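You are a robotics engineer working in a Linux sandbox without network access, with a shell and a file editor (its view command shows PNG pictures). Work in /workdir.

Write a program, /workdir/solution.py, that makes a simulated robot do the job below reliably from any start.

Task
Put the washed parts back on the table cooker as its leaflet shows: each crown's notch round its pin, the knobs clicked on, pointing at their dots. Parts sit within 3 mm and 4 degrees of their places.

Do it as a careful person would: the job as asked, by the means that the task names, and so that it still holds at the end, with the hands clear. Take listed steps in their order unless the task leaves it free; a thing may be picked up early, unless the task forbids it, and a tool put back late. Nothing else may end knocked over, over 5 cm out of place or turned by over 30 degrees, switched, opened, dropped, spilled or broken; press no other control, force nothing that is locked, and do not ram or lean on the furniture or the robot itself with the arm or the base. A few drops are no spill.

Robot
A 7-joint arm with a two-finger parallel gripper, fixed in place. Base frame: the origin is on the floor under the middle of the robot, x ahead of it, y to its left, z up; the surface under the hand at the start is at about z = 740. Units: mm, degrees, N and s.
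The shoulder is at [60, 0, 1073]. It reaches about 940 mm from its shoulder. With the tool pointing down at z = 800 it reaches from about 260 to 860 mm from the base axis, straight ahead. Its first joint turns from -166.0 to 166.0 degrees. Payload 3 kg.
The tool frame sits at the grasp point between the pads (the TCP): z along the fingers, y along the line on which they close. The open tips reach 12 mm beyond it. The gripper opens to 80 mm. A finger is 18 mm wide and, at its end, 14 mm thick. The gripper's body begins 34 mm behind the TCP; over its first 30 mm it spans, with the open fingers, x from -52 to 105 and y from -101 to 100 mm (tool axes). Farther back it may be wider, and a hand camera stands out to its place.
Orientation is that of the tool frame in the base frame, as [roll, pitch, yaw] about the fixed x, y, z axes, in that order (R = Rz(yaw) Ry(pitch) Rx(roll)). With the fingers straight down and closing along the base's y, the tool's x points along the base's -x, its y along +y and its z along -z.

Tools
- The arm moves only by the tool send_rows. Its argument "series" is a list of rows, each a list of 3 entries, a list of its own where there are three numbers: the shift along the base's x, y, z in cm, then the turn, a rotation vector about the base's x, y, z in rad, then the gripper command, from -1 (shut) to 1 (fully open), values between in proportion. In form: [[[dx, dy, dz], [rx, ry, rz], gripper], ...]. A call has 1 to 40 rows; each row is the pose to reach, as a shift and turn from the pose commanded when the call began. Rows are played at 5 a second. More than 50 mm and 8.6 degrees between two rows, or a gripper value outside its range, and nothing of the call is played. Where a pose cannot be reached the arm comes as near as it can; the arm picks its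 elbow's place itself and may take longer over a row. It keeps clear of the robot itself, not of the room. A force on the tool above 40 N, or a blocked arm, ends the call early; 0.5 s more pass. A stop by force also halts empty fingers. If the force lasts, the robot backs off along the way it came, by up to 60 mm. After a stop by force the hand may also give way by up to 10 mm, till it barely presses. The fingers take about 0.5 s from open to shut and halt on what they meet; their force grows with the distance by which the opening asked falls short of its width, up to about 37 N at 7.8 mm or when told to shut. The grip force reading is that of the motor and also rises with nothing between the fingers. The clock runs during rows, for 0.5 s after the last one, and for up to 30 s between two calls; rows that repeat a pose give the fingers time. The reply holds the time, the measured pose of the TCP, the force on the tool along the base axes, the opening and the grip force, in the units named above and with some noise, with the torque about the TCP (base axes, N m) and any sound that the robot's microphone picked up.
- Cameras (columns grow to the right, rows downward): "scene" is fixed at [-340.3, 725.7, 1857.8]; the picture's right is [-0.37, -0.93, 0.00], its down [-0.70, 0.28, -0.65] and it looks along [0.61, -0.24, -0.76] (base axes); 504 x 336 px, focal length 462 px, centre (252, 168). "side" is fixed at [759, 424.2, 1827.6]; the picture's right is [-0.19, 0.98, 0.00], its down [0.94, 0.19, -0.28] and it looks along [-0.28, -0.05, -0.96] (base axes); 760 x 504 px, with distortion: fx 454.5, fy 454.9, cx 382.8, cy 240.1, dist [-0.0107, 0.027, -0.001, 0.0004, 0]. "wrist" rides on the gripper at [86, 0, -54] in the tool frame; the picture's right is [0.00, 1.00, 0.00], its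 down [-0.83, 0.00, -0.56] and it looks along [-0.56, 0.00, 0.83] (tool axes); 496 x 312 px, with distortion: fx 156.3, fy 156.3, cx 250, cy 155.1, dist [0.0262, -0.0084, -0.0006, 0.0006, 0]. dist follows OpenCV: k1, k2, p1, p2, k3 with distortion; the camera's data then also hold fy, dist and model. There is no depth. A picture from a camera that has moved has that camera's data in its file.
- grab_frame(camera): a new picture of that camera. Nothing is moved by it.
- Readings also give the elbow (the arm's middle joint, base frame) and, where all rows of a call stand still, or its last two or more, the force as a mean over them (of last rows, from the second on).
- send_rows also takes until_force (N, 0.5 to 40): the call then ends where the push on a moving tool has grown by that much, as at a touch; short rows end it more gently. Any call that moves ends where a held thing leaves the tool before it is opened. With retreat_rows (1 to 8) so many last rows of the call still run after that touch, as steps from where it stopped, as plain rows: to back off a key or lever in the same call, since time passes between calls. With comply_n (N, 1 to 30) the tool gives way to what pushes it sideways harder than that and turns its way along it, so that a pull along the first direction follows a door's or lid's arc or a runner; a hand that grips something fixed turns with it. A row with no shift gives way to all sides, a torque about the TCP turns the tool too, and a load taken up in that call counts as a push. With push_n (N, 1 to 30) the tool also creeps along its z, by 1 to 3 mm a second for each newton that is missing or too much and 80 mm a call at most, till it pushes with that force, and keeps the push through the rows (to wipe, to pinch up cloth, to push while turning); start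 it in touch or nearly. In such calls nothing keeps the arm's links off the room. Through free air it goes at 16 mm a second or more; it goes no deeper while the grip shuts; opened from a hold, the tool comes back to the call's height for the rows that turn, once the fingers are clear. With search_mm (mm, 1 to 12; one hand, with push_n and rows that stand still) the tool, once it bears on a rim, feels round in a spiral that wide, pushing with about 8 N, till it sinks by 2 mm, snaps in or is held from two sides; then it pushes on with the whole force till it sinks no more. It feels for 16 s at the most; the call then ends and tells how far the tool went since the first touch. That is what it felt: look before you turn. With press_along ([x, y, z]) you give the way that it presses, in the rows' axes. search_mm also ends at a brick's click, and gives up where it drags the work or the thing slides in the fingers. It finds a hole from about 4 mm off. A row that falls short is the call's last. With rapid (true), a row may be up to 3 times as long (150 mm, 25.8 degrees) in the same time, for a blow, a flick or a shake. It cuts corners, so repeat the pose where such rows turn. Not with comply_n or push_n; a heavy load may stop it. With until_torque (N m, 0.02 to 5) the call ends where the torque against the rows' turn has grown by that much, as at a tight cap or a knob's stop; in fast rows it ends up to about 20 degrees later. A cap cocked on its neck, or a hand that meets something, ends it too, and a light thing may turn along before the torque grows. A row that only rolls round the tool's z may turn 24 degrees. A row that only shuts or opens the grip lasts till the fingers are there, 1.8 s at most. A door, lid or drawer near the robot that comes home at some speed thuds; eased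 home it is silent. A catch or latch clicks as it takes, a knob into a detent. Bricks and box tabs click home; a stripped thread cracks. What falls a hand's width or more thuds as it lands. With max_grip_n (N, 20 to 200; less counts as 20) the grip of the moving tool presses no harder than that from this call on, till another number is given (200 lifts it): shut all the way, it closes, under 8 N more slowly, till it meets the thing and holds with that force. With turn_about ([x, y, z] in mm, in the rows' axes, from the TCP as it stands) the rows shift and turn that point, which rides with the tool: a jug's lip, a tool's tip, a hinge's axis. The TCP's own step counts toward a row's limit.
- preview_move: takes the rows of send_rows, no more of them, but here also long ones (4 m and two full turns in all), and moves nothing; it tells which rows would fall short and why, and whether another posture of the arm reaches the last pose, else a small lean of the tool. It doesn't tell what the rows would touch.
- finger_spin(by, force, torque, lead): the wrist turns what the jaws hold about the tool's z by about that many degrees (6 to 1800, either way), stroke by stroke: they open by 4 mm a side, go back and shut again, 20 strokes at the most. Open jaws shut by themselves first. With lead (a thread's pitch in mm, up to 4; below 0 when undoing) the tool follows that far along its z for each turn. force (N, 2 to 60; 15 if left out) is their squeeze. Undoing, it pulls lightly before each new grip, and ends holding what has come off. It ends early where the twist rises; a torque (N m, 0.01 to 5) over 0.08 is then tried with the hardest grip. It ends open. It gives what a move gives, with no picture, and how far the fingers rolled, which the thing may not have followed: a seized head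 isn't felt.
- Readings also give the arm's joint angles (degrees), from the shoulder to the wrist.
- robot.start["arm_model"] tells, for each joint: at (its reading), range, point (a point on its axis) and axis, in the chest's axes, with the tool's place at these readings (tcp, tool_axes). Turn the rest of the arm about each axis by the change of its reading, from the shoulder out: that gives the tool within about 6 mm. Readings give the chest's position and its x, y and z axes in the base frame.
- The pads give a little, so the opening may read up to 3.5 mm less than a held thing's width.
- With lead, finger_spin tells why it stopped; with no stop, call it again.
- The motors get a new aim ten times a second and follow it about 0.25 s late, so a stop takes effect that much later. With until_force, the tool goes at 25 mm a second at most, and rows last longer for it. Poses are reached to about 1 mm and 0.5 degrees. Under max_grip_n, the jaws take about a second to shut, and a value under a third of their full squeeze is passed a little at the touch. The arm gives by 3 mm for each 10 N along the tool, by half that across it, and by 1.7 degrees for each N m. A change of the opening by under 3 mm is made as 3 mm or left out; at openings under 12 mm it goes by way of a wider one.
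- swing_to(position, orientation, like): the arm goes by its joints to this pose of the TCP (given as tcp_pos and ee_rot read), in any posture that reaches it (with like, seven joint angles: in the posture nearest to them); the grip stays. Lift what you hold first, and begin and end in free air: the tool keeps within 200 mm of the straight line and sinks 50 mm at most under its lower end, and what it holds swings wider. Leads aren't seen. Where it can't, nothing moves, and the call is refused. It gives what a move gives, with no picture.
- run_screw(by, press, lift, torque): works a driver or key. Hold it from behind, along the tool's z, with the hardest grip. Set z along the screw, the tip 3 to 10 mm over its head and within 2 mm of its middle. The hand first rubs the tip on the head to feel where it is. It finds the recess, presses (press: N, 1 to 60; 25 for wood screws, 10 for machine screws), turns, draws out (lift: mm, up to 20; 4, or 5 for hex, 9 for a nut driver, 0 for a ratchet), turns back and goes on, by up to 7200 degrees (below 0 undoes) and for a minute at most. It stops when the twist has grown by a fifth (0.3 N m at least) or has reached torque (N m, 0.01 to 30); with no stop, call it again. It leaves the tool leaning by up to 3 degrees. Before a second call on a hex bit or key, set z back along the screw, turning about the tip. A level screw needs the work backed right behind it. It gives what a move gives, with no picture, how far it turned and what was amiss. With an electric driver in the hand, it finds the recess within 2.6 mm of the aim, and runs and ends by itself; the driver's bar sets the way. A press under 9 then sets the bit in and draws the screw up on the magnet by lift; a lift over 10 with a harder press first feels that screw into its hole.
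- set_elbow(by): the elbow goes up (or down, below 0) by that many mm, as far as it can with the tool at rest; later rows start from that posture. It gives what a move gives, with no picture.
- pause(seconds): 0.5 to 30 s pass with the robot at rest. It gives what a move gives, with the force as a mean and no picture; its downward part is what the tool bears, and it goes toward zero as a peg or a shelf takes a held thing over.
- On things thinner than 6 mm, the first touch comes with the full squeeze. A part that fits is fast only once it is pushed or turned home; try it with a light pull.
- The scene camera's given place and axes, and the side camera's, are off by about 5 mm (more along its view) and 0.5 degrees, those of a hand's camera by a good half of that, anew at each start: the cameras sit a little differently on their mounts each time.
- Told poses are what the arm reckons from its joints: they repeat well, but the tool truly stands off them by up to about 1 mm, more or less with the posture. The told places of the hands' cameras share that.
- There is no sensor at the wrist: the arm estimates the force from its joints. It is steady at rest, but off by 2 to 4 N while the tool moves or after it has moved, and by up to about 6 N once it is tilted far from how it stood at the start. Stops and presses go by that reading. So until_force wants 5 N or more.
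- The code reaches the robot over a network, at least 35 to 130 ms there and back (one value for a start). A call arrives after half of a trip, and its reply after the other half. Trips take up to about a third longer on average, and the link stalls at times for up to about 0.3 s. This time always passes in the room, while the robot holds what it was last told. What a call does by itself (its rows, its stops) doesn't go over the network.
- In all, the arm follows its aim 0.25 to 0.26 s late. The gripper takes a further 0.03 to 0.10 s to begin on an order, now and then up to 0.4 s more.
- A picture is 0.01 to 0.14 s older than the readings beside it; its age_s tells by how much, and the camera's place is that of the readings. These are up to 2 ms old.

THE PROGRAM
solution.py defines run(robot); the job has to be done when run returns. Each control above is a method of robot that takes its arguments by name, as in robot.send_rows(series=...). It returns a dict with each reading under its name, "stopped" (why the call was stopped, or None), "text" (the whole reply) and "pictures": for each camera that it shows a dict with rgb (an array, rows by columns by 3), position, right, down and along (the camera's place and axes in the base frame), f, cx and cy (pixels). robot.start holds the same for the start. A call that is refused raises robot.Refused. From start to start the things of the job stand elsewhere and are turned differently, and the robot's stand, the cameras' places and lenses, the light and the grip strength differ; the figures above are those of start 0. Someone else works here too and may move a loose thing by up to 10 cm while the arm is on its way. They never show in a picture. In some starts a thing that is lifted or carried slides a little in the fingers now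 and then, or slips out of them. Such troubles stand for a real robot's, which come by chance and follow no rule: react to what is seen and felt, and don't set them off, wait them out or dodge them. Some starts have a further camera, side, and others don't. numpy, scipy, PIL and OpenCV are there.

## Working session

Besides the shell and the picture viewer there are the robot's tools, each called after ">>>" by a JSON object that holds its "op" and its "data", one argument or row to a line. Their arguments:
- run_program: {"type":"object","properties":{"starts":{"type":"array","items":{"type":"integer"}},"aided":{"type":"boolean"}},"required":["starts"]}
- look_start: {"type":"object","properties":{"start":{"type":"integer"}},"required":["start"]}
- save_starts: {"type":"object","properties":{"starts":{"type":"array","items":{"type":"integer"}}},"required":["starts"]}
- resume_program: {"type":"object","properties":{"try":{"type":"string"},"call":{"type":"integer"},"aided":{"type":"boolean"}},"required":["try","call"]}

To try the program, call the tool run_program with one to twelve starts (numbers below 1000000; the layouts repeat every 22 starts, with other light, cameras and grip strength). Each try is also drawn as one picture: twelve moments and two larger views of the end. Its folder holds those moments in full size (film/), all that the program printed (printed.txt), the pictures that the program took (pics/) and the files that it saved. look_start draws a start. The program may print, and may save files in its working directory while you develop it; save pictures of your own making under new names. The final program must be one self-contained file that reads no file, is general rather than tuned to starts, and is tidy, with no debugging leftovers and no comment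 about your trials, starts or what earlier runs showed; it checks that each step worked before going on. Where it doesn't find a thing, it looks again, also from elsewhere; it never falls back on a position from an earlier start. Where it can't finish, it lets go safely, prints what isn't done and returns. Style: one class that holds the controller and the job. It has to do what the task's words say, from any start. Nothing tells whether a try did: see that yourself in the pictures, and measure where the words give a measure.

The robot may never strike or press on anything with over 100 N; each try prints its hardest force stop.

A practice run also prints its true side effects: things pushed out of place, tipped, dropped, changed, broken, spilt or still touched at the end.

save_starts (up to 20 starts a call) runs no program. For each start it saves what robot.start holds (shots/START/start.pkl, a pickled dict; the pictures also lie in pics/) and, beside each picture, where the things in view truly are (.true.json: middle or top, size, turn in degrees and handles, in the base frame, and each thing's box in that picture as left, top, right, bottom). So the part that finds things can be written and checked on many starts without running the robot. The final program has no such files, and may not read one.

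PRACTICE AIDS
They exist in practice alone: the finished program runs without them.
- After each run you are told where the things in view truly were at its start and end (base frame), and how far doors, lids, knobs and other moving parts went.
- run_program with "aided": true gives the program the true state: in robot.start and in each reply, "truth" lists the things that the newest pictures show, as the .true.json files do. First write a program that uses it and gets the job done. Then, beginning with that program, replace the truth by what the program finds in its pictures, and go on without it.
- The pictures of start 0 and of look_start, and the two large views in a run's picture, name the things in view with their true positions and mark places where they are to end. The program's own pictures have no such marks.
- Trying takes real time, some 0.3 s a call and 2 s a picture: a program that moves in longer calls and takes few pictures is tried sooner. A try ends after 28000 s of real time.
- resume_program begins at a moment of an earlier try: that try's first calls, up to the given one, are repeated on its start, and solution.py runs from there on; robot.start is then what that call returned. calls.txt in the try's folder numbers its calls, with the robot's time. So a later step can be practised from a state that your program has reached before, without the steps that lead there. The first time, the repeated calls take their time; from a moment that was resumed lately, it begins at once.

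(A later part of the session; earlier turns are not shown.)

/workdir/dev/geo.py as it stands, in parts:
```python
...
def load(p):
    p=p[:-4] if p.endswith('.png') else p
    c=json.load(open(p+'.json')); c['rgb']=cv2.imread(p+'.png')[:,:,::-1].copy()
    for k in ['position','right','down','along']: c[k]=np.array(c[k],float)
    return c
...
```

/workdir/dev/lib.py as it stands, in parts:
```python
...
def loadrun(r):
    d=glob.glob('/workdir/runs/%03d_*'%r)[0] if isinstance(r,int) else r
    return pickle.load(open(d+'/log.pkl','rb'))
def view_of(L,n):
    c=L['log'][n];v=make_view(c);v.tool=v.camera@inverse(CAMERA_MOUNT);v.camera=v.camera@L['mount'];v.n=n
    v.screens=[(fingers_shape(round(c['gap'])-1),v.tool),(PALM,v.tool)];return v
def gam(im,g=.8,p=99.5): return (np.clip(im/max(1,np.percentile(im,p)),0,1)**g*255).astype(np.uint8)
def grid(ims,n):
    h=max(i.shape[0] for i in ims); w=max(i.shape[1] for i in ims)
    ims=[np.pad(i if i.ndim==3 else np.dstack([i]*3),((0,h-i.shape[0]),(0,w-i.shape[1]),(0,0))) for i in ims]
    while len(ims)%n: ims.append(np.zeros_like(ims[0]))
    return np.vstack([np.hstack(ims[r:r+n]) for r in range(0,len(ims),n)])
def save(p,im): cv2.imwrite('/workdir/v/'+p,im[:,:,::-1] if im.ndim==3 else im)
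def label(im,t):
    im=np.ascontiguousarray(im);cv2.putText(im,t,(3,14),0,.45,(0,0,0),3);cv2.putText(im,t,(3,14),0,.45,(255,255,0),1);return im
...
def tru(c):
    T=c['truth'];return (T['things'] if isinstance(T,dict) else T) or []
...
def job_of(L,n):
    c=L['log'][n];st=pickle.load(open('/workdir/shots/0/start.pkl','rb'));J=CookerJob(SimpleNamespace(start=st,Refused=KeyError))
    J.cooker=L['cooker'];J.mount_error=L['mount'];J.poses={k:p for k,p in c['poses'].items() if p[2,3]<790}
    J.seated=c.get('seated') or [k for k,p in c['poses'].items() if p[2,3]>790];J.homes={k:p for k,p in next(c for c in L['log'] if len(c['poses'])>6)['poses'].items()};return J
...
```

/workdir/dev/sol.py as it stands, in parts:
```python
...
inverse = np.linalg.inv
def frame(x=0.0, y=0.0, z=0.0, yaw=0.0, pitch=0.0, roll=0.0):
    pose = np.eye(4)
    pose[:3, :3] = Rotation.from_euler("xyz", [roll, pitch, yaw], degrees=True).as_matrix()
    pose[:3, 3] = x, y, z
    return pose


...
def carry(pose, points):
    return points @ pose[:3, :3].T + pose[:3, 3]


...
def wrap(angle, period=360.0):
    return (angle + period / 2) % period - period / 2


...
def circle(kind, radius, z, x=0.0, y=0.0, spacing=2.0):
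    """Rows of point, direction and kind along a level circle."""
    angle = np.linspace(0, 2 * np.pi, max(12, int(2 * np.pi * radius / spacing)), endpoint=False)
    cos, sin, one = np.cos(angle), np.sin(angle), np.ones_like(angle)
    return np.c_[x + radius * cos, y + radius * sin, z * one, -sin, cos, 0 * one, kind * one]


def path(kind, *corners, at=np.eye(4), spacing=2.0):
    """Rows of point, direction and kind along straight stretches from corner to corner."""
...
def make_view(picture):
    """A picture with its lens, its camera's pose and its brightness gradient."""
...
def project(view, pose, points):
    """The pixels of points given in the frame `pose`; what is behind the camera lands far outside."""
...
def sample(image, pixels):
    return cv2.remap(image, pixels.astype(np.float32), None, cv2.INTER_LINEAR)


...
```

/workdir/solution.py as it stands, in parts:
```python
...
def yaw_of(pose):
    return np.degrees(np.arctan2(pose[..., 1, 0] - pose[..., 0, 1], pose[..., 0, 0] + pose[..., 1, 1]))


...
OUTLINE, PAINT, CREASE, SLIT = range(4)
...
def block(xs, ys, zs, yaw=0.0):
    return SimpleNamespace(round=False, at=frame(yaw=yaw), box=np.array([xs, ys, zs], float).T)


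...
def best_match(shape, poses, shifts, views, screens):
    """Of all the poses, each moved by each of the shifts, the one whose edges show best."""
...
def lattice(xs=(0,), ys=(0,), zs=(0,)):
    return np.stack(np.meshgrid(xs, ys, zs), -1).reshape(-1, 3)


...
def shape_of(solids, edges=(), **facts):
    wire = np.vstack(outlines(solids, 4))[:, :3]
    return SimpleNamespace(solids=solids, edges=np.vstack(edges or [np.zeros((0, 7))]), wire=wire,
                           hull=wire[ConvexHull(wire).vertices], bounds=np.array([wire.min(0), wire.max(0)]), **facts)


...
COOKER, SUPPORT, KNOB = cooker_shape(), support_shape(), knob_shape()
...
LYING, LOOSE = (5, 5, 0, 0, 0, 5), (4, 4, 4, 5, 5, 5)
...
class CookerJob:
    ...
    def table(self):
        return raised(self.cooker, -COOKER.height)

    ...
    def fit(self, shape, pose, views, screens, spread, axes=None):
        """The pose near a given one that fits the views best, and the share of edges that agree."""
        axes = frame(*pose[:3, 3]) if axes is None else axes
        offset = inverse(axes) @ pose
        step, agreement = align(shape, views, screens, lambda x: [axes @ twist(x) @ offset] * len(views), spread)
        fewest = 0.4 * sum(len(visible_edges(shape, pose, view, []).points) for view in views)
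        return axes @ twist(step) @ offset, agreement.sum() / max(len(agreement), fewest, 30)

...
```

```bash
cd /workdir; cat dev/x_wall.py; for f in dev/*.py; do echo "$f $(wc -l < $f)"; done | tr '\n' ';'
```

```text
class X(Dev):
    "drops parts on purpose beside the cooker's wall"
    def __init__(s,r):
        super().__init__(r);s.rng=np.random.default_rng(int(abs(r.start['tcp_pos'][0]*1000+r.start['tcp_pos'][1]*77))+SEED);s.done=set();s.seating=False;s.drops=[]
    def seat(s,name,end):
        s.seating=name not in s.done and name in s.victims
        try: return super().seat(name,end)
        finally: s.seating=False
    def move(s,*goals,**o):
        if not(s.held and s.seating and len(goals)==3): return super().move(*goals,**o)
        name=s.held.name;s.done.add(name);s.seating=False
        poses=s.rows_to(goals,3);inv=inverse(s.cooker);gap=s.held.shape.radius*s.rng.uniform(0.1,.8)+2
        over=[k for k,p in enumerate(poses) if distance(COOKER.solids,(inv@at_height(p@s.held.pose,780))[None,:3,3])<gap]
        poses=s.rows_to([goals[0],poses[over[0]]],30);tail=[poses[-1]]*3
        if len(poses)>36: s.play(poses[:-20]);poses=poses[-20:]
        start,rows=s.tool,[]
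        for j,pose in enumerate(poses+tail):
            turn=Rotation.from_matrix(pose[:3,:3]@start[:3,:3].T).as_rotvec()
            rows.append([((pose-start)[:3,3]/10).tolist(),turn.tolist(),-1 if j<len(poses) else (s.held.gap+12)/40-1])
        s.reading=s.robot.send_rows(series=rows);s.aim=s.measured();s.opening=s.held.gap+12
        held,s.held=s.held,None
        s.play([raised(s.tool,15)]*3);s.held=held
        s.say('  DROPPED',name,(inv@poses[-1]@held.pose)[:3,3].round(0));s.drops.append(dict(name=name,n=len(s.log),at=poses[-1]@held.pose,tool=s.tool,start=held.start))
        raise RuntimeError('dropped on purpose')
    def run(s):
        names=list(STEPS);s.victims=[n for n in names if s.rng.random()<SHARE and 'support' not in n]
        s.insist('cooker',s.prepare,tries=2)
        for name in names:
            ok=s.insist(name,s.fit_part,name,tries=4)
            s.say('  RESULT',name,ok,'(dropped)' if name in s.done else '')
            pickle.dump(s.drops,open('drops.pkl','wb'))
            if not ok and STEPS[name][0].kind in('crown',): break
SEED=1;SHARE=1
dev/base.py 27;dev/bias.py 10;dev/cal1.py 44;dev/core.py 246;dev/cover.py 25;dev/cover2.py 14;dev/cover3.py 18;dev/dbg.py 16;dev/dims.py 101;dev/e1.py 25;dev/e2.py 73;dev/e3.py 16;dev/e4.py 20;dev/geo.py 59;dev/hand.py 16;dev/hooks.py 79;dev/keep.py 1490;dev/lay.py 17;dev/lib.py 52;dev/prof.py 39;dev/shapes.py 86;dev/show.py 11;dev/sol.py 1435;dev/sub.py 6;dev/t1.py 11;dev/t2.py 5;dev/t3.py 23;dev/t4.py 9;dev/t5.py 10;dev/tr.py 8;dev/unw.py 28;dev/x_13.py 13;dev/x_blind.py 14;dev/x_drop.py 65;dev/x_flip.py 28;dev/x_lost.py 15;dev/x_touch.py 5;dev/x_wall.py 33;
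```

```bash
cd /workdir; cat dev/cover3.py; cat dev/lay.py; python3 - <<'E'
import json,glob,collections
c=collections.Counter()
for f in glob.glob('/workdir/shots/*/pics/*.true.json'):
    j=json.load(open(f)); j=j['things'] if isinstance(j,dict) else j
    for t in j:
        c[t['name']]+=1
        if 'leaflet' in t['name'] and c[t['name']]<3: print(t)
print(c)
import pickle
for r in sorted(glob.glob('/workdir/runs/0[0-2]*/log.pkl'))[-40:]:
    L=pickle.load(open(r,'rb'))
    for x in L['log']:
        T=x.get('truth');T=(T['things'] if isinstance(T,dict) else T) or []
        l=[t for t in T if 'leaflet' in t['name']]
        if l: print(r,l[0]);raise SystemExit
E
```

```text
exec(open('/workdir/dev/lib.py').read())
half=int(sys.argv[1]);rng=np.random.default_rng(half)
runs=['027_start13','027_start27','024_start0','024_start21'][half::2]
for r in runs:
    L=loadrun('/workdir/runs/'+r)
    for name in ('large crown','small crown','large cap','small cap','coffee pot ring','left knob'):
        shape,place=STEPS[name]
        if len(sys.argv)>2 and shape.kind not in sys.argv[2]: continue
        n=next((k for k,c in enumerate(L['log']) if c['name']==name and 'pick' in c['by']),None)
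        J=job_of(L,n);home=J.poses[name]
        for rest in (shape.rests[1:] if shape.kind!='cap' else [OVERTURNED]):
            while True:
                pose=frame(*home[:2,3]+rng.normal(size=2)*15,J.table[2,3],rng.uniform(0,360))@set_down(shape,rest)
                if clearance(shape,pose,J.things(but=name))>10: break
            J.poses[name]=pose;t=time.time();plan=J.plan_turning(name,NO_PLAN)
            if plan is NO_PLAN: print(r,name,'tilt %.0f'%tilt_of(pose),'NONE');continue
            g=plan.grasp;a,b=pose@g.tool,plan.end@g.tool;th=J.things(but=name)
            print(r,name,'tilt %.0f -> %.0f'%(tilt_of(pose),tilt_of(plan.end)),'cost %.1f'%plan.cost,'at',(inverse(J.cooker)@middle_of(shape,plan.end))[:3,3].round(0),'lean %.0f %.0f'%(180-tilt_of(a),180-tilt_of(b)),'g %.1f'%g.cost,np.array([[J.strain(t),J.stoop(t),J.bother(t,g.opening,th)] for t in(a,b)]).round(0).tolist(),'%.0fs'%(time.time()-t),flush=True)
import json,glob,numpy as np
def truth(n):
    th={}
    for f in glob.glob(f'/workdir/shots/{n}/pics/*.true.json'):
        for t in json.load(open(f))['things']: th[(t['name'],tuple(t['centre']))]=t
    return list(th.values())
if __name__=='__main__':
  for n in range(22):
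    T=truth(n);c=[t for t in T if t['name']=='table cooker']
    if not c: print(n,'none');continue
    c=c[0];a=np.radians(c['yaw']);R=np.array([[np.cos(a),np.sin(a)],[-np.sin(a),np.cos(a)]])
    s='%2d base(%4d,%4d) '%(n,*(R@(np.array([60,0])-c['centre'][:2])-[0,14]))
    for t in sorted(T,key=lambda t:t['name']):
        if t is c: continue
        p=R@(np.array(t['centre'][:2])-c['centre'][:2])-[0,14]
        s+=' %s(%4d,%4d)'%(''.join(w[0] for w in t['name'].split()[:1])+t['name'].split()[-1][:2],*p)
    print(s)
Counter({'pan support': 132, 'cooker knob': 132, 'large burner crown': 66, 'large burner cap': 66, 'small burner crown': 66, 'small burner cap': 66, 'coffee pot ring': 66, 'glass peg': 54, 'table cooker': 39, 'drain stopper': 18, 'peg tip': 18, 'divider': 12, 'peg block': 9})
/workdir/runs/021_start7/log.pkl {'name': 'cooker leaflet', 'centre': [911.0, 436.0, 873.0], 'size': [420.0, 193.0, 265.0], 'yaw': -47.0, 'tilt': 0, 'foot_top_z': [740.0, 1005.0]}
```

```bash
cd /workdir; cat > /tmp/t3.py <<'E'
exec(open('/workdir/dev/lib.py').read())
import json
sys.path.insert(0,'/workdir/dev')
from lay import truth
lay={}
for r in sorted(glob.glob('/workdir/runs/0[0-3]*/log.pkl')):
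    n=int(r.split('start')[1].split('/')[0])%22
    if n in lay: continue
    try: L=pickle.load(open(r,'rb'))
    except Exception: continue
    if not isinstance(L,dict) or 'log' not in L: continue
    T={}
    for x in L['log']:
        if 'truth' not in x: break
        for t in tru(x): T.setdefault(t['name'],t)
    if 'cooker leaflet' in T and 'table cooker' in T:
        c=T['table cooker'];C=frame(*c['centre'][:2],802,c['yaw'])@frame(0,16.2);l=T['cooker leaflet']
        lay[n]=(carry(inverse(C),np.array(l['centre'])),wrap(l['yaw']-c['yaw']),l['size'])
for n in sorted(lay): print(n,lay[n])
E
python3 /tmp/t3.py; python3 dev/lay.py | cut -c1-260; ls runs/040_start307/film
```

```text
0 (array([ 40.31, 288.56,  71.  ]), -2.0, [420.0, 193.0, 265.0])
1 (array([-55.86, 273.01,  71.  ]), 5.0, [420.0, 193.0, 265.0])
2 (array([-38.89, 278.66,  71.  ]), 1.0, [420.0, 193.0, 265.0])
3 (array([ 63.64, 283.61,  71.  ]), 2.0, [420.0, 193.0, 265.0])
4 (array([ -7.78, 282.91,  71.  ]), 0.0, [420.0, 193.0, 265.0])
5 (array([-66. , 253.8,  71. ]), 2.0, [420.0, 193.0, 265.0])
6 (array([113.14, 255.33,  71.  ]), 7.0, [420.0, 193.0, 265.0])
7 (array([ 90.51, 265.23,  71.  ]), -2.0, [420.0, 193.0, 265.0])
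8 (array([ 16.26, 278.66,  71.  ]), 5.0, [420.0, 193.0, 265.0])
9 (array([ 32.53, 245.43,  71.  ]), -4.0, [420.0, 193.0, 265.0])
10 (array([106.77, 243.31,  71.  ]), -1.0, [420.0, 193.0, 265.0])
11 (array([  9.9 , 245.43,  71.  ]), 3.0, [420.0, 193.0, 265.0])
12 (array([119.5 , 280.08,  71.  ]), 1.0, [420.0, 193.0, 265.0])
13 (array([ -8.49, 249.67,  71.  ]), -4.0, [420.0, 193.0, 265.0])
14 (array([ 48.79, 240.48,  71.  ]), 0.0, [420.0, 193.0, 265.0])
15 (array([ 91.22, 260.28,  71.  ]), -1.0, [420.0, 193.0, 265.0])
16 (array([  2.12, 289.98,  71.  ]), -2.0, [420.0, 193.0, 265.0])
17 (array([ 57.28, 288.56,  71.  ]), 0.0, [420.0, 193.0, 265.0])
18 (array([-97.58, 275.13,  71.  ]), 4.0, [420.0, 193.0, 265.0])
19 (array([-26. , 252.8,  71. ]), -6.0, [420.0, 193.0, 265.0])
20 (array([-81.32, 247.55,  71.  ]), -2.0, [420.0, 193.0, 265.0])
21 (array([  4.24, 252.5 ,  71.  ]), -4.0, [420.0, 193.0, 265.0])
 0 base( -52,-692)  cri( 313,-141) ckn(-149,-209) ckn( 171,-199) lca(  74,-224) lcr(-316,-134) psu(-318,  99) psu( 313,  28) sca(-216,-243) scr( -33,-222)
 1 base(-152,-742)  cri( 318,-175) ckn(-126,-211) ckn( 165,-219) lca(  50,-202) lcr(-290,-205) psu(-321,   5) psu( 287,  22) sca(-200,-226) scr( -38,-227)
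2 none
 3 base( -53,-642)  cri( 334,-204) ckn( -77,-180) ckn( 201,-188) lca(  86,-227) lcr(-380,-170) psu(-323,  60) psu( 342,  34) sca(-161,-251) scr( -12,-236)
 4 base( -53,-642)  cri( 384,-209) ckn( -91,-214) ckn( 227,-237) lca( 142,-228) lcr(-345,-150) psu(-290,  63) psu( 304,  12) sca(-256, -74) scr( -26,-220)
5 none
6 none
7 none
 8 base( -52,-742)  cri( 287,-144) ckn(-156,-190) ckn( 226,-260) lca( 109,-212) lcr(-326,-151) psu(-307,  16) psu( 313,  40) sca(-177,-269) scr(   2,-236)
9 none
10 none
11 base( -53,-642)  cri( 332,-148) ckn(-116,-239) ckn( 201,-226) lca(  34,-202) lcr(-226,-209) psu(-316, -33) psu( 321,  29) sca(-372,-180) scr( -48,-207)
12 base( -52,-692)  cri( 337,-173) ckn(-239,-147) ckn( 245,-158) lca( 109,-197) lcr(-367,-103) psu(-309,  45) psu( 304, -19) sca(-214,-219) scr(   2,-204)
13 none
14 base(  -2,-692)  cri( 301,-145) ckn( -56,-207) ckn( 194,-204) lca(  84,-231) lcr(-331,-250) psu(-311,  89) psu( 306,  43) sca(-167,-216) scr(   8,-197)
15 none
16 base(  -2,-742)  cri( 316,-167) ckn(-176,-190) ckn( 187,-195) lca(  84,-214) lcr(-297,-173) psu(-323,   2) psu( 318,  56) sca(-189,-268) scr( -80,-206)
17 base( -52,-692)  cri( 350,-197) ckn( -39,-224) ckn( 275, -59) lca( 188,-224) lcr(-336,-115) psu(-327,  74) psu( 321,  68) sca(-226,-213) scr(  41,-200)
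18 none
19 base( -45,-725)  cri( 302,-197) ckn( -33,-190) ckn( 152,-231) lca(  56,-222) lcr(-362,-156) psu(-293,   8) psu( 311,  52) sca(-209,-212) scr(-122,-185)
20 base(  -2,-642)  cri( 298,  -8) ckn(-136,-249) ckn( 306,-168) lca( 188,-211) lcr(-296,-137) psu(-318,   0) psu( 316, 167) sca(-214,-242) scr(  10,-211)
21 base(  -2,-542)  cri( 293,-125) ckn(-121,-211) ckn( 207,-233) ddi(-470,  10) dst(-475,-213) gpe(-470,-123) gpe(-470, -78) gpe(-470, -33) lca(  79,-240) lcr(-261, -98) psu(-309, 180) psu( 325, 161) pbl(-470, -33) sca(-262,-240) scr(  -9,-207)
00_0s.png
01_54s.png
02_106s.png
03_155s.png
04_262s.png
05_407s.png
06_715s.png
07_1125s.png
08_1409s.png
09_1686s.png
10_2093s.png
11_2327s.png
```

>>> {"op": "look_start", "data": {
  "start": 307
}}

```text
time_s: 0.0
tcp_pos: [66.2, 507.5, 1081.4]
ee_rot: [180.0, 0.0, 180.0]
force: [0.0, 0.0, 0.0]
ft_torque: [0.0, 0.0, 0.0]
finger_gap: 79.9
grip_force: 0.1
joint angles: [68.4, -7.7, 20.1, 125.4, 3.0, 61.9, 87.0]
elbow: [46.0, 42.0, 1397.1]
chest position: [0.0, -0.1, 1072.8]
chest axes: [[1.0, 0.0, 0.0], [0.0, 1.0, 0.0], [0.0, 0.0, 1.0]]
pictures: runs/041_start307/pics/000_scene.png, runs/041_start307/pics/000_wrist.png, runs/041_start307/pics/000_side.png
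```

```bash
cd /workdir; cat > /tmp/t4.py <<'E'
exec(open('/workdir/dev/lib.py').read())
import json
from PIL import Image
C=frame(447.2,383.5,802,-45)
def vw(p):
    j=json.load(open(p+'.json'));j['rgb']=np.array(Image.open(p+'.png').convert('RGB'));return make_view(j)
ims=[]
for p in ['/workdir/runs/040_start307/pics/'+n for n in sys.argv[1:]]:
    v=vw(p);im=cv2.resize(gam(v.rgb),None,fx=1.3,fy=1.3,interpolation=cv2.INTER_CUBIC)
    for y,col in((150,(0,255,255)),(300,(255,0,0)),(400,(0,255,0)),(500,(0,0,255))):
        px=project(v,C,np.c_[np.arange(-600,601,20),np.full(61,y),np.full(61,-62)])*1.3
        for q in px: cv2.circle(im,tuple(q.round().astype(int).tolist()),1,col,-1)
    for x in (-260,260):
        px=project(v,C,np.c_[np.full(21,x),np.arange(100,501,20),np.full(21,-62)])*1.3
        for q in px: cv2.circle(im,tuple(q.round().astype(int).tolist()),1,(255,0,255),-1)
    ims.append(im)
save('a.png',grid(ims,2))
E
ls runs/040_start307/pics | grep png | sed -n 1,70p | tr '\n' ' '; python3 /tmp/t4.py 000_scene 000_side $(ls runs/040_start307/pics | grep png | sed -n '50p;51p;52p;53p' | sed 's/.png//')
```

```text
000_scene.png 000_side.png 000_wrist.png 003_wrist.png 005_wrist.png 008_wrist.png 010_wrist.png 013_wrist.png 016_wrist.png 018_wrist.png 021_wrist.png 023_wrist.png 026_wrist.png 030_wrist.png 034_wrist.png 039_wrist.png 041_wrist.png 045_wrist.png 048_wrist.png 052_wrist.png 055_wrist.png 059_wrist.png 063_wrist.png 067_wrist.png 070_wrist.png 074_wrist.png 077_wrist.png 080_wrist.png 083_wrist.png 086_wrist.png 091_wrist.png 094_wrist.png 097_wrist.png 100_wrist.png 103_wrist.png 105_wrist.png 109_wrist.png 113_wrist.png 120_wrist.png 123_wrist.png 125_wrist.png 128_wrist.png 130_wrist.png 132_wrist.png 136_wrist.png 140_wrist.png 143_wrist.png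 146_wrist.png 149_wrist.png 151_wrist.png 154_wrist.png 157_wrist.png 163_wrist.png 165_wrist.png 168_wrist.png 170_wrist.png 173_wrist.png 175_wrist.png 177_wrist.png 180_wrist.png 183_wrist.png 187_wrist.png 194_wrist.png 197_wrist.png 202_wrist.png 204_wrist.png 207_wrist.png 210_wrist.png 212_wrist.png 215_wrist.png 
```

View /workdir/v/a.png

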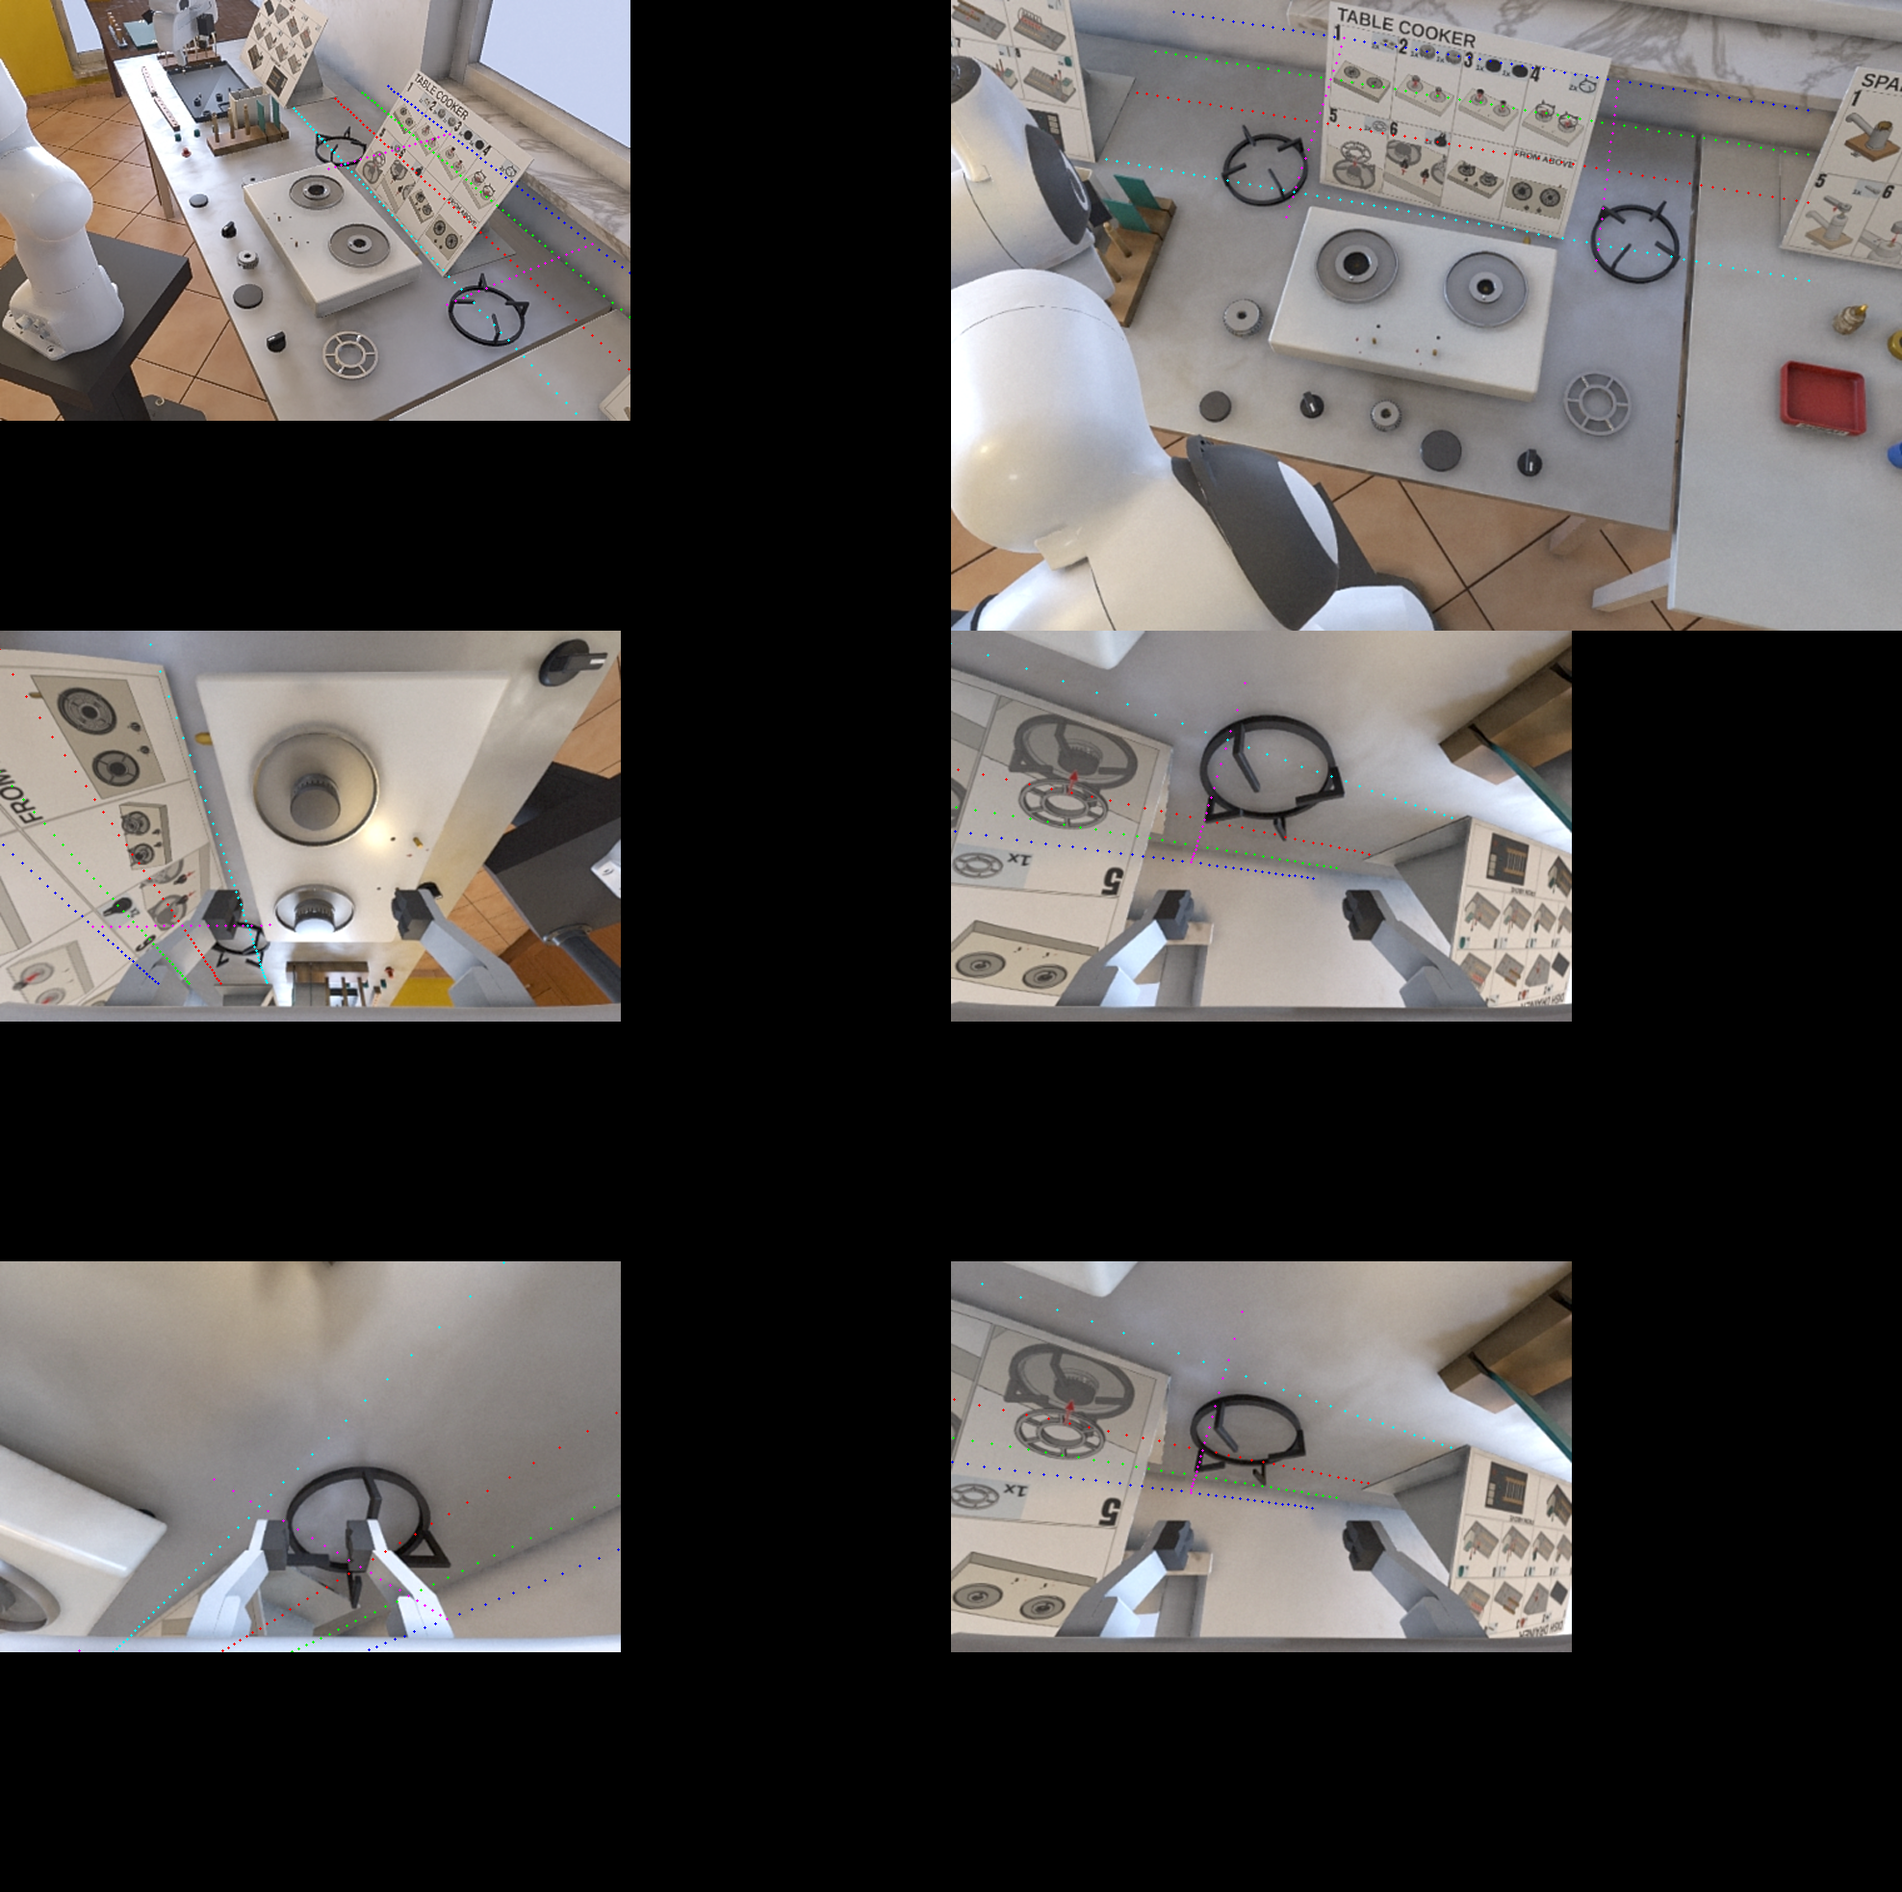

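```bash
cd /workdir; cat > /tmp/t5.py <<'E'
exec(open('/workdir/dev/lib.py').read())
L=loadrun('/workdir/runs/021_start7')
C=L['cooker']
l=next(t for c in L['log'] for t in tru(c) if t['name']=='cooker leaflet');print(l)
P=frame(*l['centre'][:2],740,l['yaw'])
print([(k,c['by'][-3:]) for k,c in enumerate(L['log'][:12])])
ims=[]
for n in range(0,9):
    v=view_of(L,n);im=gam(v.rgb)
    for y in (96.5,):
        c=np.array([(-210,-96.5,0),(210,-96.5,0),(210,y,265),(-210,y,265),(-210,-96.5,0)])
        for q in project(v,P,path(0,*c,spacing=12)[:,:3]): cv2.circle(im,tuple(q.round().astype(int).tolist()),1,(255,0,0),-1)
    ims.append(label(im,str(n)))
save('a.png',grid(ims,3))
E
python3 /tmp/t5.py
```

```text
{'name': 'cooker leaflet', 'centre': [911.0, 436.0, 873.0], 'size': [420.0, 193.0, 265.0], 'yaw': -47.0, 'tilt': 0, 'foot_top_z': [740.0, 1005.0]}
[(0, ['find_cooker', 'confirm_cooker', 'look_at']), (1, ['calibrate', 'calibrate', 'look_at']), (2, ['calibrate', 'calibrate', 'look_at']), (3, ['calibrate', 'calibrate', 'look_at']), (4, ['calibrate', 'calibrate', 'look_at']), (5, ['calibrate', 'calibrate', 'look_at']), (6, ['prepare', 'survey', 'look_at']), (7, ['prepare', 'survey', 'look_at']), (8, ['prepare', 'survey', 'look_at']), (9, ['locate', 'measure', 'look_at']), (10, ['measure', 'study_crown', 'look_down_on']), (11, ['take', 'take', 'pick'])]
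```

View /workdir/v/a.png

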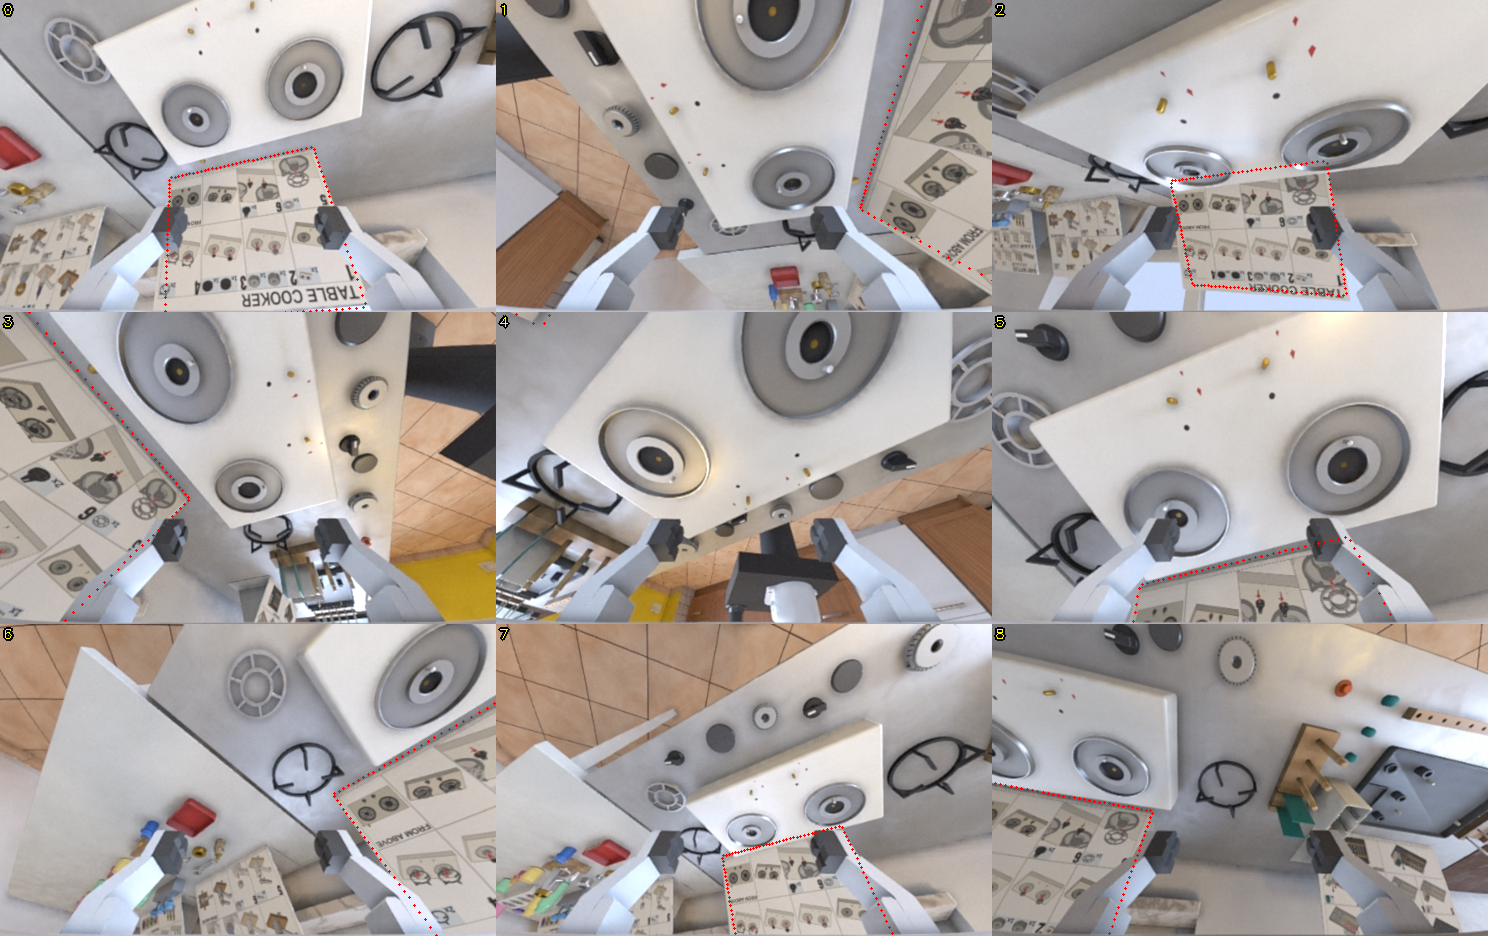

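```bash
cd /workdir; cat > /tmp/t6.py <<'E'
exec(open('/workdir/dev/lib.py').read())
ims=[]
for r,ns in (('021_start7',(0,6,8)),('024_start0',(0,6,8))):
    L=loadrun('/workdir/runs/'+r)
    l=next(t for c in L['log'] for t in tru(c) if t['name']=='cooker leaflet')
    P=frame(*l['centre'][:2],740,l['yaw'])@frame(0,-96.5,0,roll=54)
    xs,ys=np.meshgrid(np.arange(-230,230,.75),np.arange(345,-20,-.75))
    for n in ns:
        v=view_of(L,n);im=gam(sample(v.rgb,project(v,P,np.dstack([xs,ys,0*xs]))))
        for x in range(-200,201,50): cv2.line(im,(int((x+230)/.75),0),(int((x+230)/.75),8),(255,0,0))
        for y in range(0,340,50): cv2.line(im,(0,int((345-y)/.75)),(8,int((345-y)/.75)),(255,0,0))
        ims.append(im)
save('a.png',grid(ims,3))
E
python3 /tmp/t6.py
```

```text
(no output)
```

View /workdir/v/a.png

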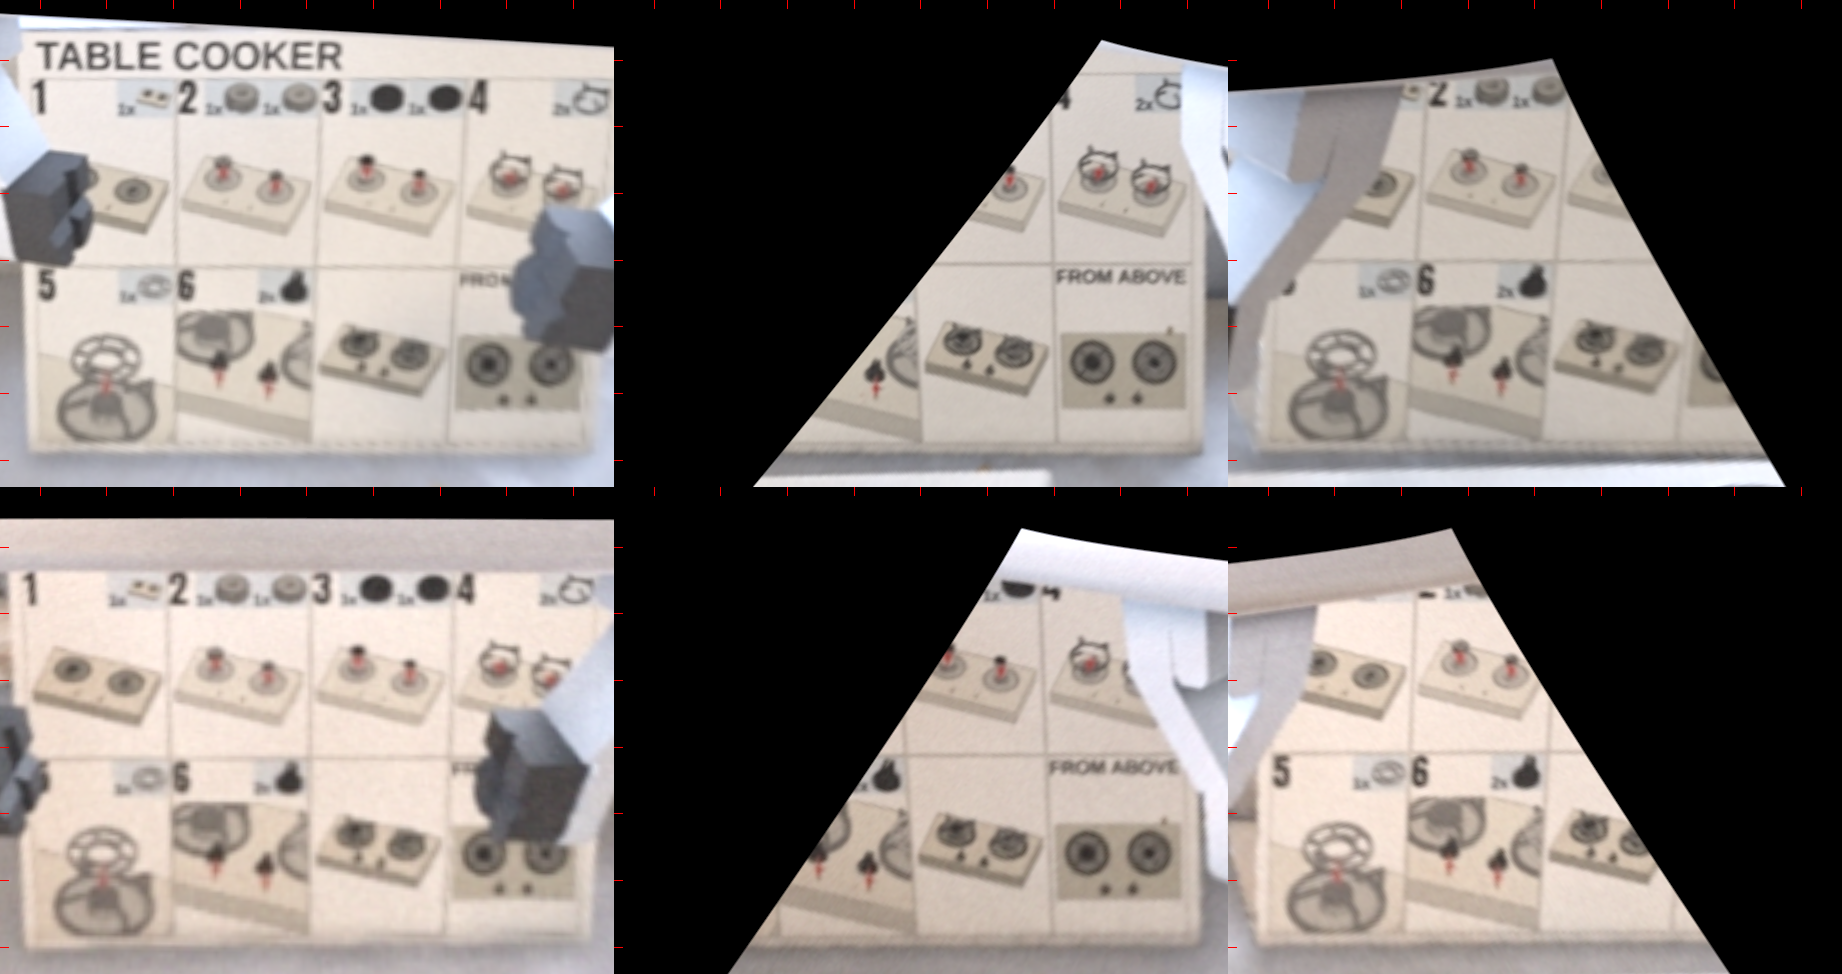

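```bash
cd /workdir; cp -r src src_v4; cp solution.py dev/final_v4.py; cat dev/sub.py; grep -n "LEAFLET\|things()\|others\[1:\]\|block(.*yaw)\|within(" src/*.py; cat > /tmp/t7.py <<'E'
exec(open('/workdir/dev/lib.py').read())
TRUE={0:(40,289,-2),1:(-56,273,5),2:(-39,279,1),3:(64,284,2),4:(-8,283,0),5:(-66,254,2),6:(113,255,7),7:(91,265,-2),8:(16,279,5),9:(33,245,-4),10:(107,243,-1),11:(10,245,3),12:(120,280,1),13:(-8,250,-4),14:(49,240,0),15:(91,260,-1),16:(2,290,-2),17:(57,289,0),18:(-98,275,4),19:(-26,253,-6),20:(-81,248,-2),21:(4,252,-4)}
def leaflet_shape():
    board=frame(roll=54)
    s=block((-210,210),(0,328),(-160,0));s.at=board
    lap=lambda x,y,a,b,n:[(x+a*np.cos(t),y+b*np.sin(t),0) for t in np.linspace(0,2*np.pi,n+1)]
    edges=[path(CREASE,(-210,328,0),(-210,5,0),(210,5,0),(210,328,0),at=board,spacing=12),
           path(PAINT,(105,39,0),(199,39,0),(199,96,0),(105,96,0),(105,39,0),at=board,spacing=8)]
    edges+=[path(PAINT,*lap(*e,16),at=board,spacing=8) for e in ((128.5,74,17,17),(175,74,17,17),(-147,38,38,26),(-9,131,9,11))]
    return shape_of([s],edges,kind='leaflet')
LF=leaflet_shape()
for r in sorted(glob.glob('/workdir/runs/03[1269]_*'))[int(sys.argv[1])::2]:
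    L=loadrun(r);n=int(r.split('start')[1])%22
    ks=[k for k,c in enumerate(L['log']) if 'survey' in c['by']][:3]
    views=[view_of(L,k) for k in ks];J=job_of(L,ks[-1]+1);t=time.process_time()
    screens=[(COOKER,J.cooker)]
    starts=[J.table@frame(x,170,0,yaw) for x in range(-150,151,50) for yaw in range(-10,11,2)]
    pose=best_match(LF,starts,lattice(range(-24,25,4),range(-44,45,4)),views,screens)
    p2,sc=J.fit(LF,pose,views,screens,LYING)
    f=lambda p:(lambda q:np.r_[q[:2,3],yaw_of(q)]-TRUE[n])(inverse(J.cooker)@p@frame(0,96.5))
    print(r.split('/')[-1],f(pose).round(0),f(p2).round(0),'%.2f %.1fs'%(sc,time.process_time()-t),flush=True)
E
(python3 /tmp/t7.py 0 > /tmp/o0 &  python3 /tmp/t7.py 1 > /tmp/o1; wait); cat /tmp/o0 /tmp/o1
```

```text
def sub(path, pairs):
    s = open(path).read()
    for a, b in pairs:
        assert s.count(a) == 1, (path, a, s.count(a))
        s = s.replace(a, b)
    open(path, 'w').write(s)
src/b_shapes.py:51:        solids += [block((29.5, 73.5), (-2.6, 2.6), (35.5, 43.4), yaw), block((66, 73.5), (-2.6, 2.6), (5, 36), yaw)]
src/b_shapes.py:61:        solids.append(block((27, 46), (-1.75, 1.75), (6, 12), yaw))
src/b_shapes.py:106:LEAFLET = shape_of([block((-260, 260), (180, 300), (-62, 200)), block((-600, 600), (300, 700), (-62, 200))])
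src/c_job.py:189:            clear = not self.cooker_known or clearance(HAND, tool, [(LEAFLET, self.cooker)]) > 0
src/c_job.py:201:            return swing + 4 * same + strain + self.bother(tool, 80, self.things())
src/c_job.py:245:                      for other, at in others[1:])
src/c_job.py:249:        return abs(gap) < slack and not (another or burner or self.within(LEAFLET, middle))
src/c_job.py:251:    def within(self, shape, spot):
src/c_job.py:273:        over_cooker = self.within(COOKER, raised(self.on_table(middle), COOKER.height / 2))
src/c_job.py:287:        spots = spots[carry(inverse(self.cooker), spots)[:, 1] < LEAFLET.bounds[0, 1]]
src/c_job.py:443:        things = self.things(but=name) + [(LEAFLET, self.cooker)]
src/c_job.py:466:        shape, others = STEPS[name][0], self.things(but=name) + [(LEAFLET, self.cooker)]
src/c_job.py:560:        held, things = self.held, self.things()
src/c_job.py:588:        model, screens = cooker_under(self.seated), self.things()[1:] + [(self.held.shape, view.tool @ self.held.pose)]
031_start200 [ 0. -1. -1.] [-1. -2. -0.] 0.51 1.0s
031_start202 [-1. -2.  0.] [-1. -2. -0.] 0.49 0.9s
031_start204 [ 2. -3. -1.] [ 1. -3.  0.] 0.45 0.9s
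031_start206 [-0. -7. -1.] [-1. -3. -0.] 0.53 0.9s
031_start208 [-1. -5.  1.] [-1. -5.  0.] 0.55 1.0s
031_start210 [-1. -2.  1.] [-1. -2.  0.] 0.53 1.0s
032_start212 [ 2.  1. -2.] [-3. -3.  0.] 0.49 0.9s
032_start214 [-1. -4.  0.] [-2. -2.  0.] 0.57 0.9s
032_start216 [-0. -6. -0.] [ 0. -4.  0.] 0.47 1.0s
032_start218 [-4. -4. -0.] [-4. -4. -0.] 0.50 0.9s
032_start220 [-1. -3. -0.] [-3. -2.  0.] 0.57 0.9s
032_start222 [ 3. -4. -1.] [-0. -4. -0.] 0.57 1.0s
036_start224 [-1. -5.  2.] [-2. -3.  1.] 0.52 1.0s
036_start226 [ 2. -3. -1.] [ 1. -3.  0.] 0.50 1.0s
036_start228 [-0. -2. -1.] [-0. -4. -1.] 0.48 1.0s
036_start230 [ 2. -5. -1.] [-1. -3.  0.] 0.51 1.0s
036_start232 [-0. -5. -1.] [-1. -2. -1.] 0.53 1.0s
036_start234 [-2.  1. -0.] [-2. -4. -0.] 0.52 0.9s
039_start236 [-1. -4.  0.] [-2. -2.  0.] 0.58 0.9s
039_start238 [-0. -6. -0.] [-2. -2. -0.] 0.48 1.0s
039_start240 [-4. -4. -0.] [-3. -4. -1.] 0.50 0.9s
039_start242 [-1. -3. -0.] [-2. -3.  1.] 0.55 0.9s
039_start244 [ 0. -1. -1.] [-1. -2. -0.] 0.55 0.9s
039_start246 [-0. -2. -0.] [-1. -2. -1.] 0.58 1.0s
031_start201 [-1. -3.  2.] [-0. -2.  1.] 0.44 1.0s
031_start203 [ -3. -12.   2.] [-4. -6.  1.] 0.47 1.0s
031_start205 [-1. -1. -0.] [ 0. -1. -1.] 0.58 1.0s
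031_start207 [-0. -2. -2.] [-2. -3. -1.] 0.57 0.9s
031_start209 [ 1. -4. -1.] [-0. -2.  0.] 0.54 0.9s
031_start211 [-2. -1.  0.] [-4. -3. -0.] 0.55 0.9s
032_start213 [ 2.  1. -1.] [-0. -2. -0.] 0.55 0.9s
032_start215 [ 1. -3.  0.] [-1. -2. -0.] 0.54 0.9s
032_start217 [-2. -3. -0.] [-2. -4. -0.] 0.56 0.9s
032_start219 [-0.  0.  0.] [-2. -2.  0.] 0.49 0.8s
032_start221 [-1. -4.  1.] [-2. -1. -0.] 0.51 1.0s
032_start223 [ 2. -3.  0.] [ 0. -4.  0.] 0.58 0.9s
036_start225 [ 1. -4.  0.] [-2. -4.  0.] 0.52 1.1s
036_start227 [ 1. -4.  0.] [-1. -2. -0.] 0.56 1.0s
036_start229 [-4. -1.  0.] [-3. -3. -1.] 0.60 1.0s
036_start231 [ 1. -4. -1.] [-1. -4. -0.] 0.60 0.9s
036_start233 [-4. -4.  0.] [-2. -4. -1.] 0.50 0.9s
036_start235 [-1. -5.  1.] [-1. -2. -0.] 0.54 0.9s
039_start237 [-1. -6. -0.] [-1. -3. -0.] 0.58 0.9s
039_start239 [-2. -3. -0.] [-2. -3. -0.] 0.57 0.9s
039_start241 [-0.  0.  0.] [-2. -1.  0.] 0.46 0.9s
039_start243 [-1. -4.  1.] [-1. -3.  0.] 0.51 1.0s
039_start245 [ 2. -6.  2.] [-0. -4.  1.] 0.49 0.9s
039_start247 [-3. -8.  2.] [-3. -3.  0.] 0.46 1.1s
```

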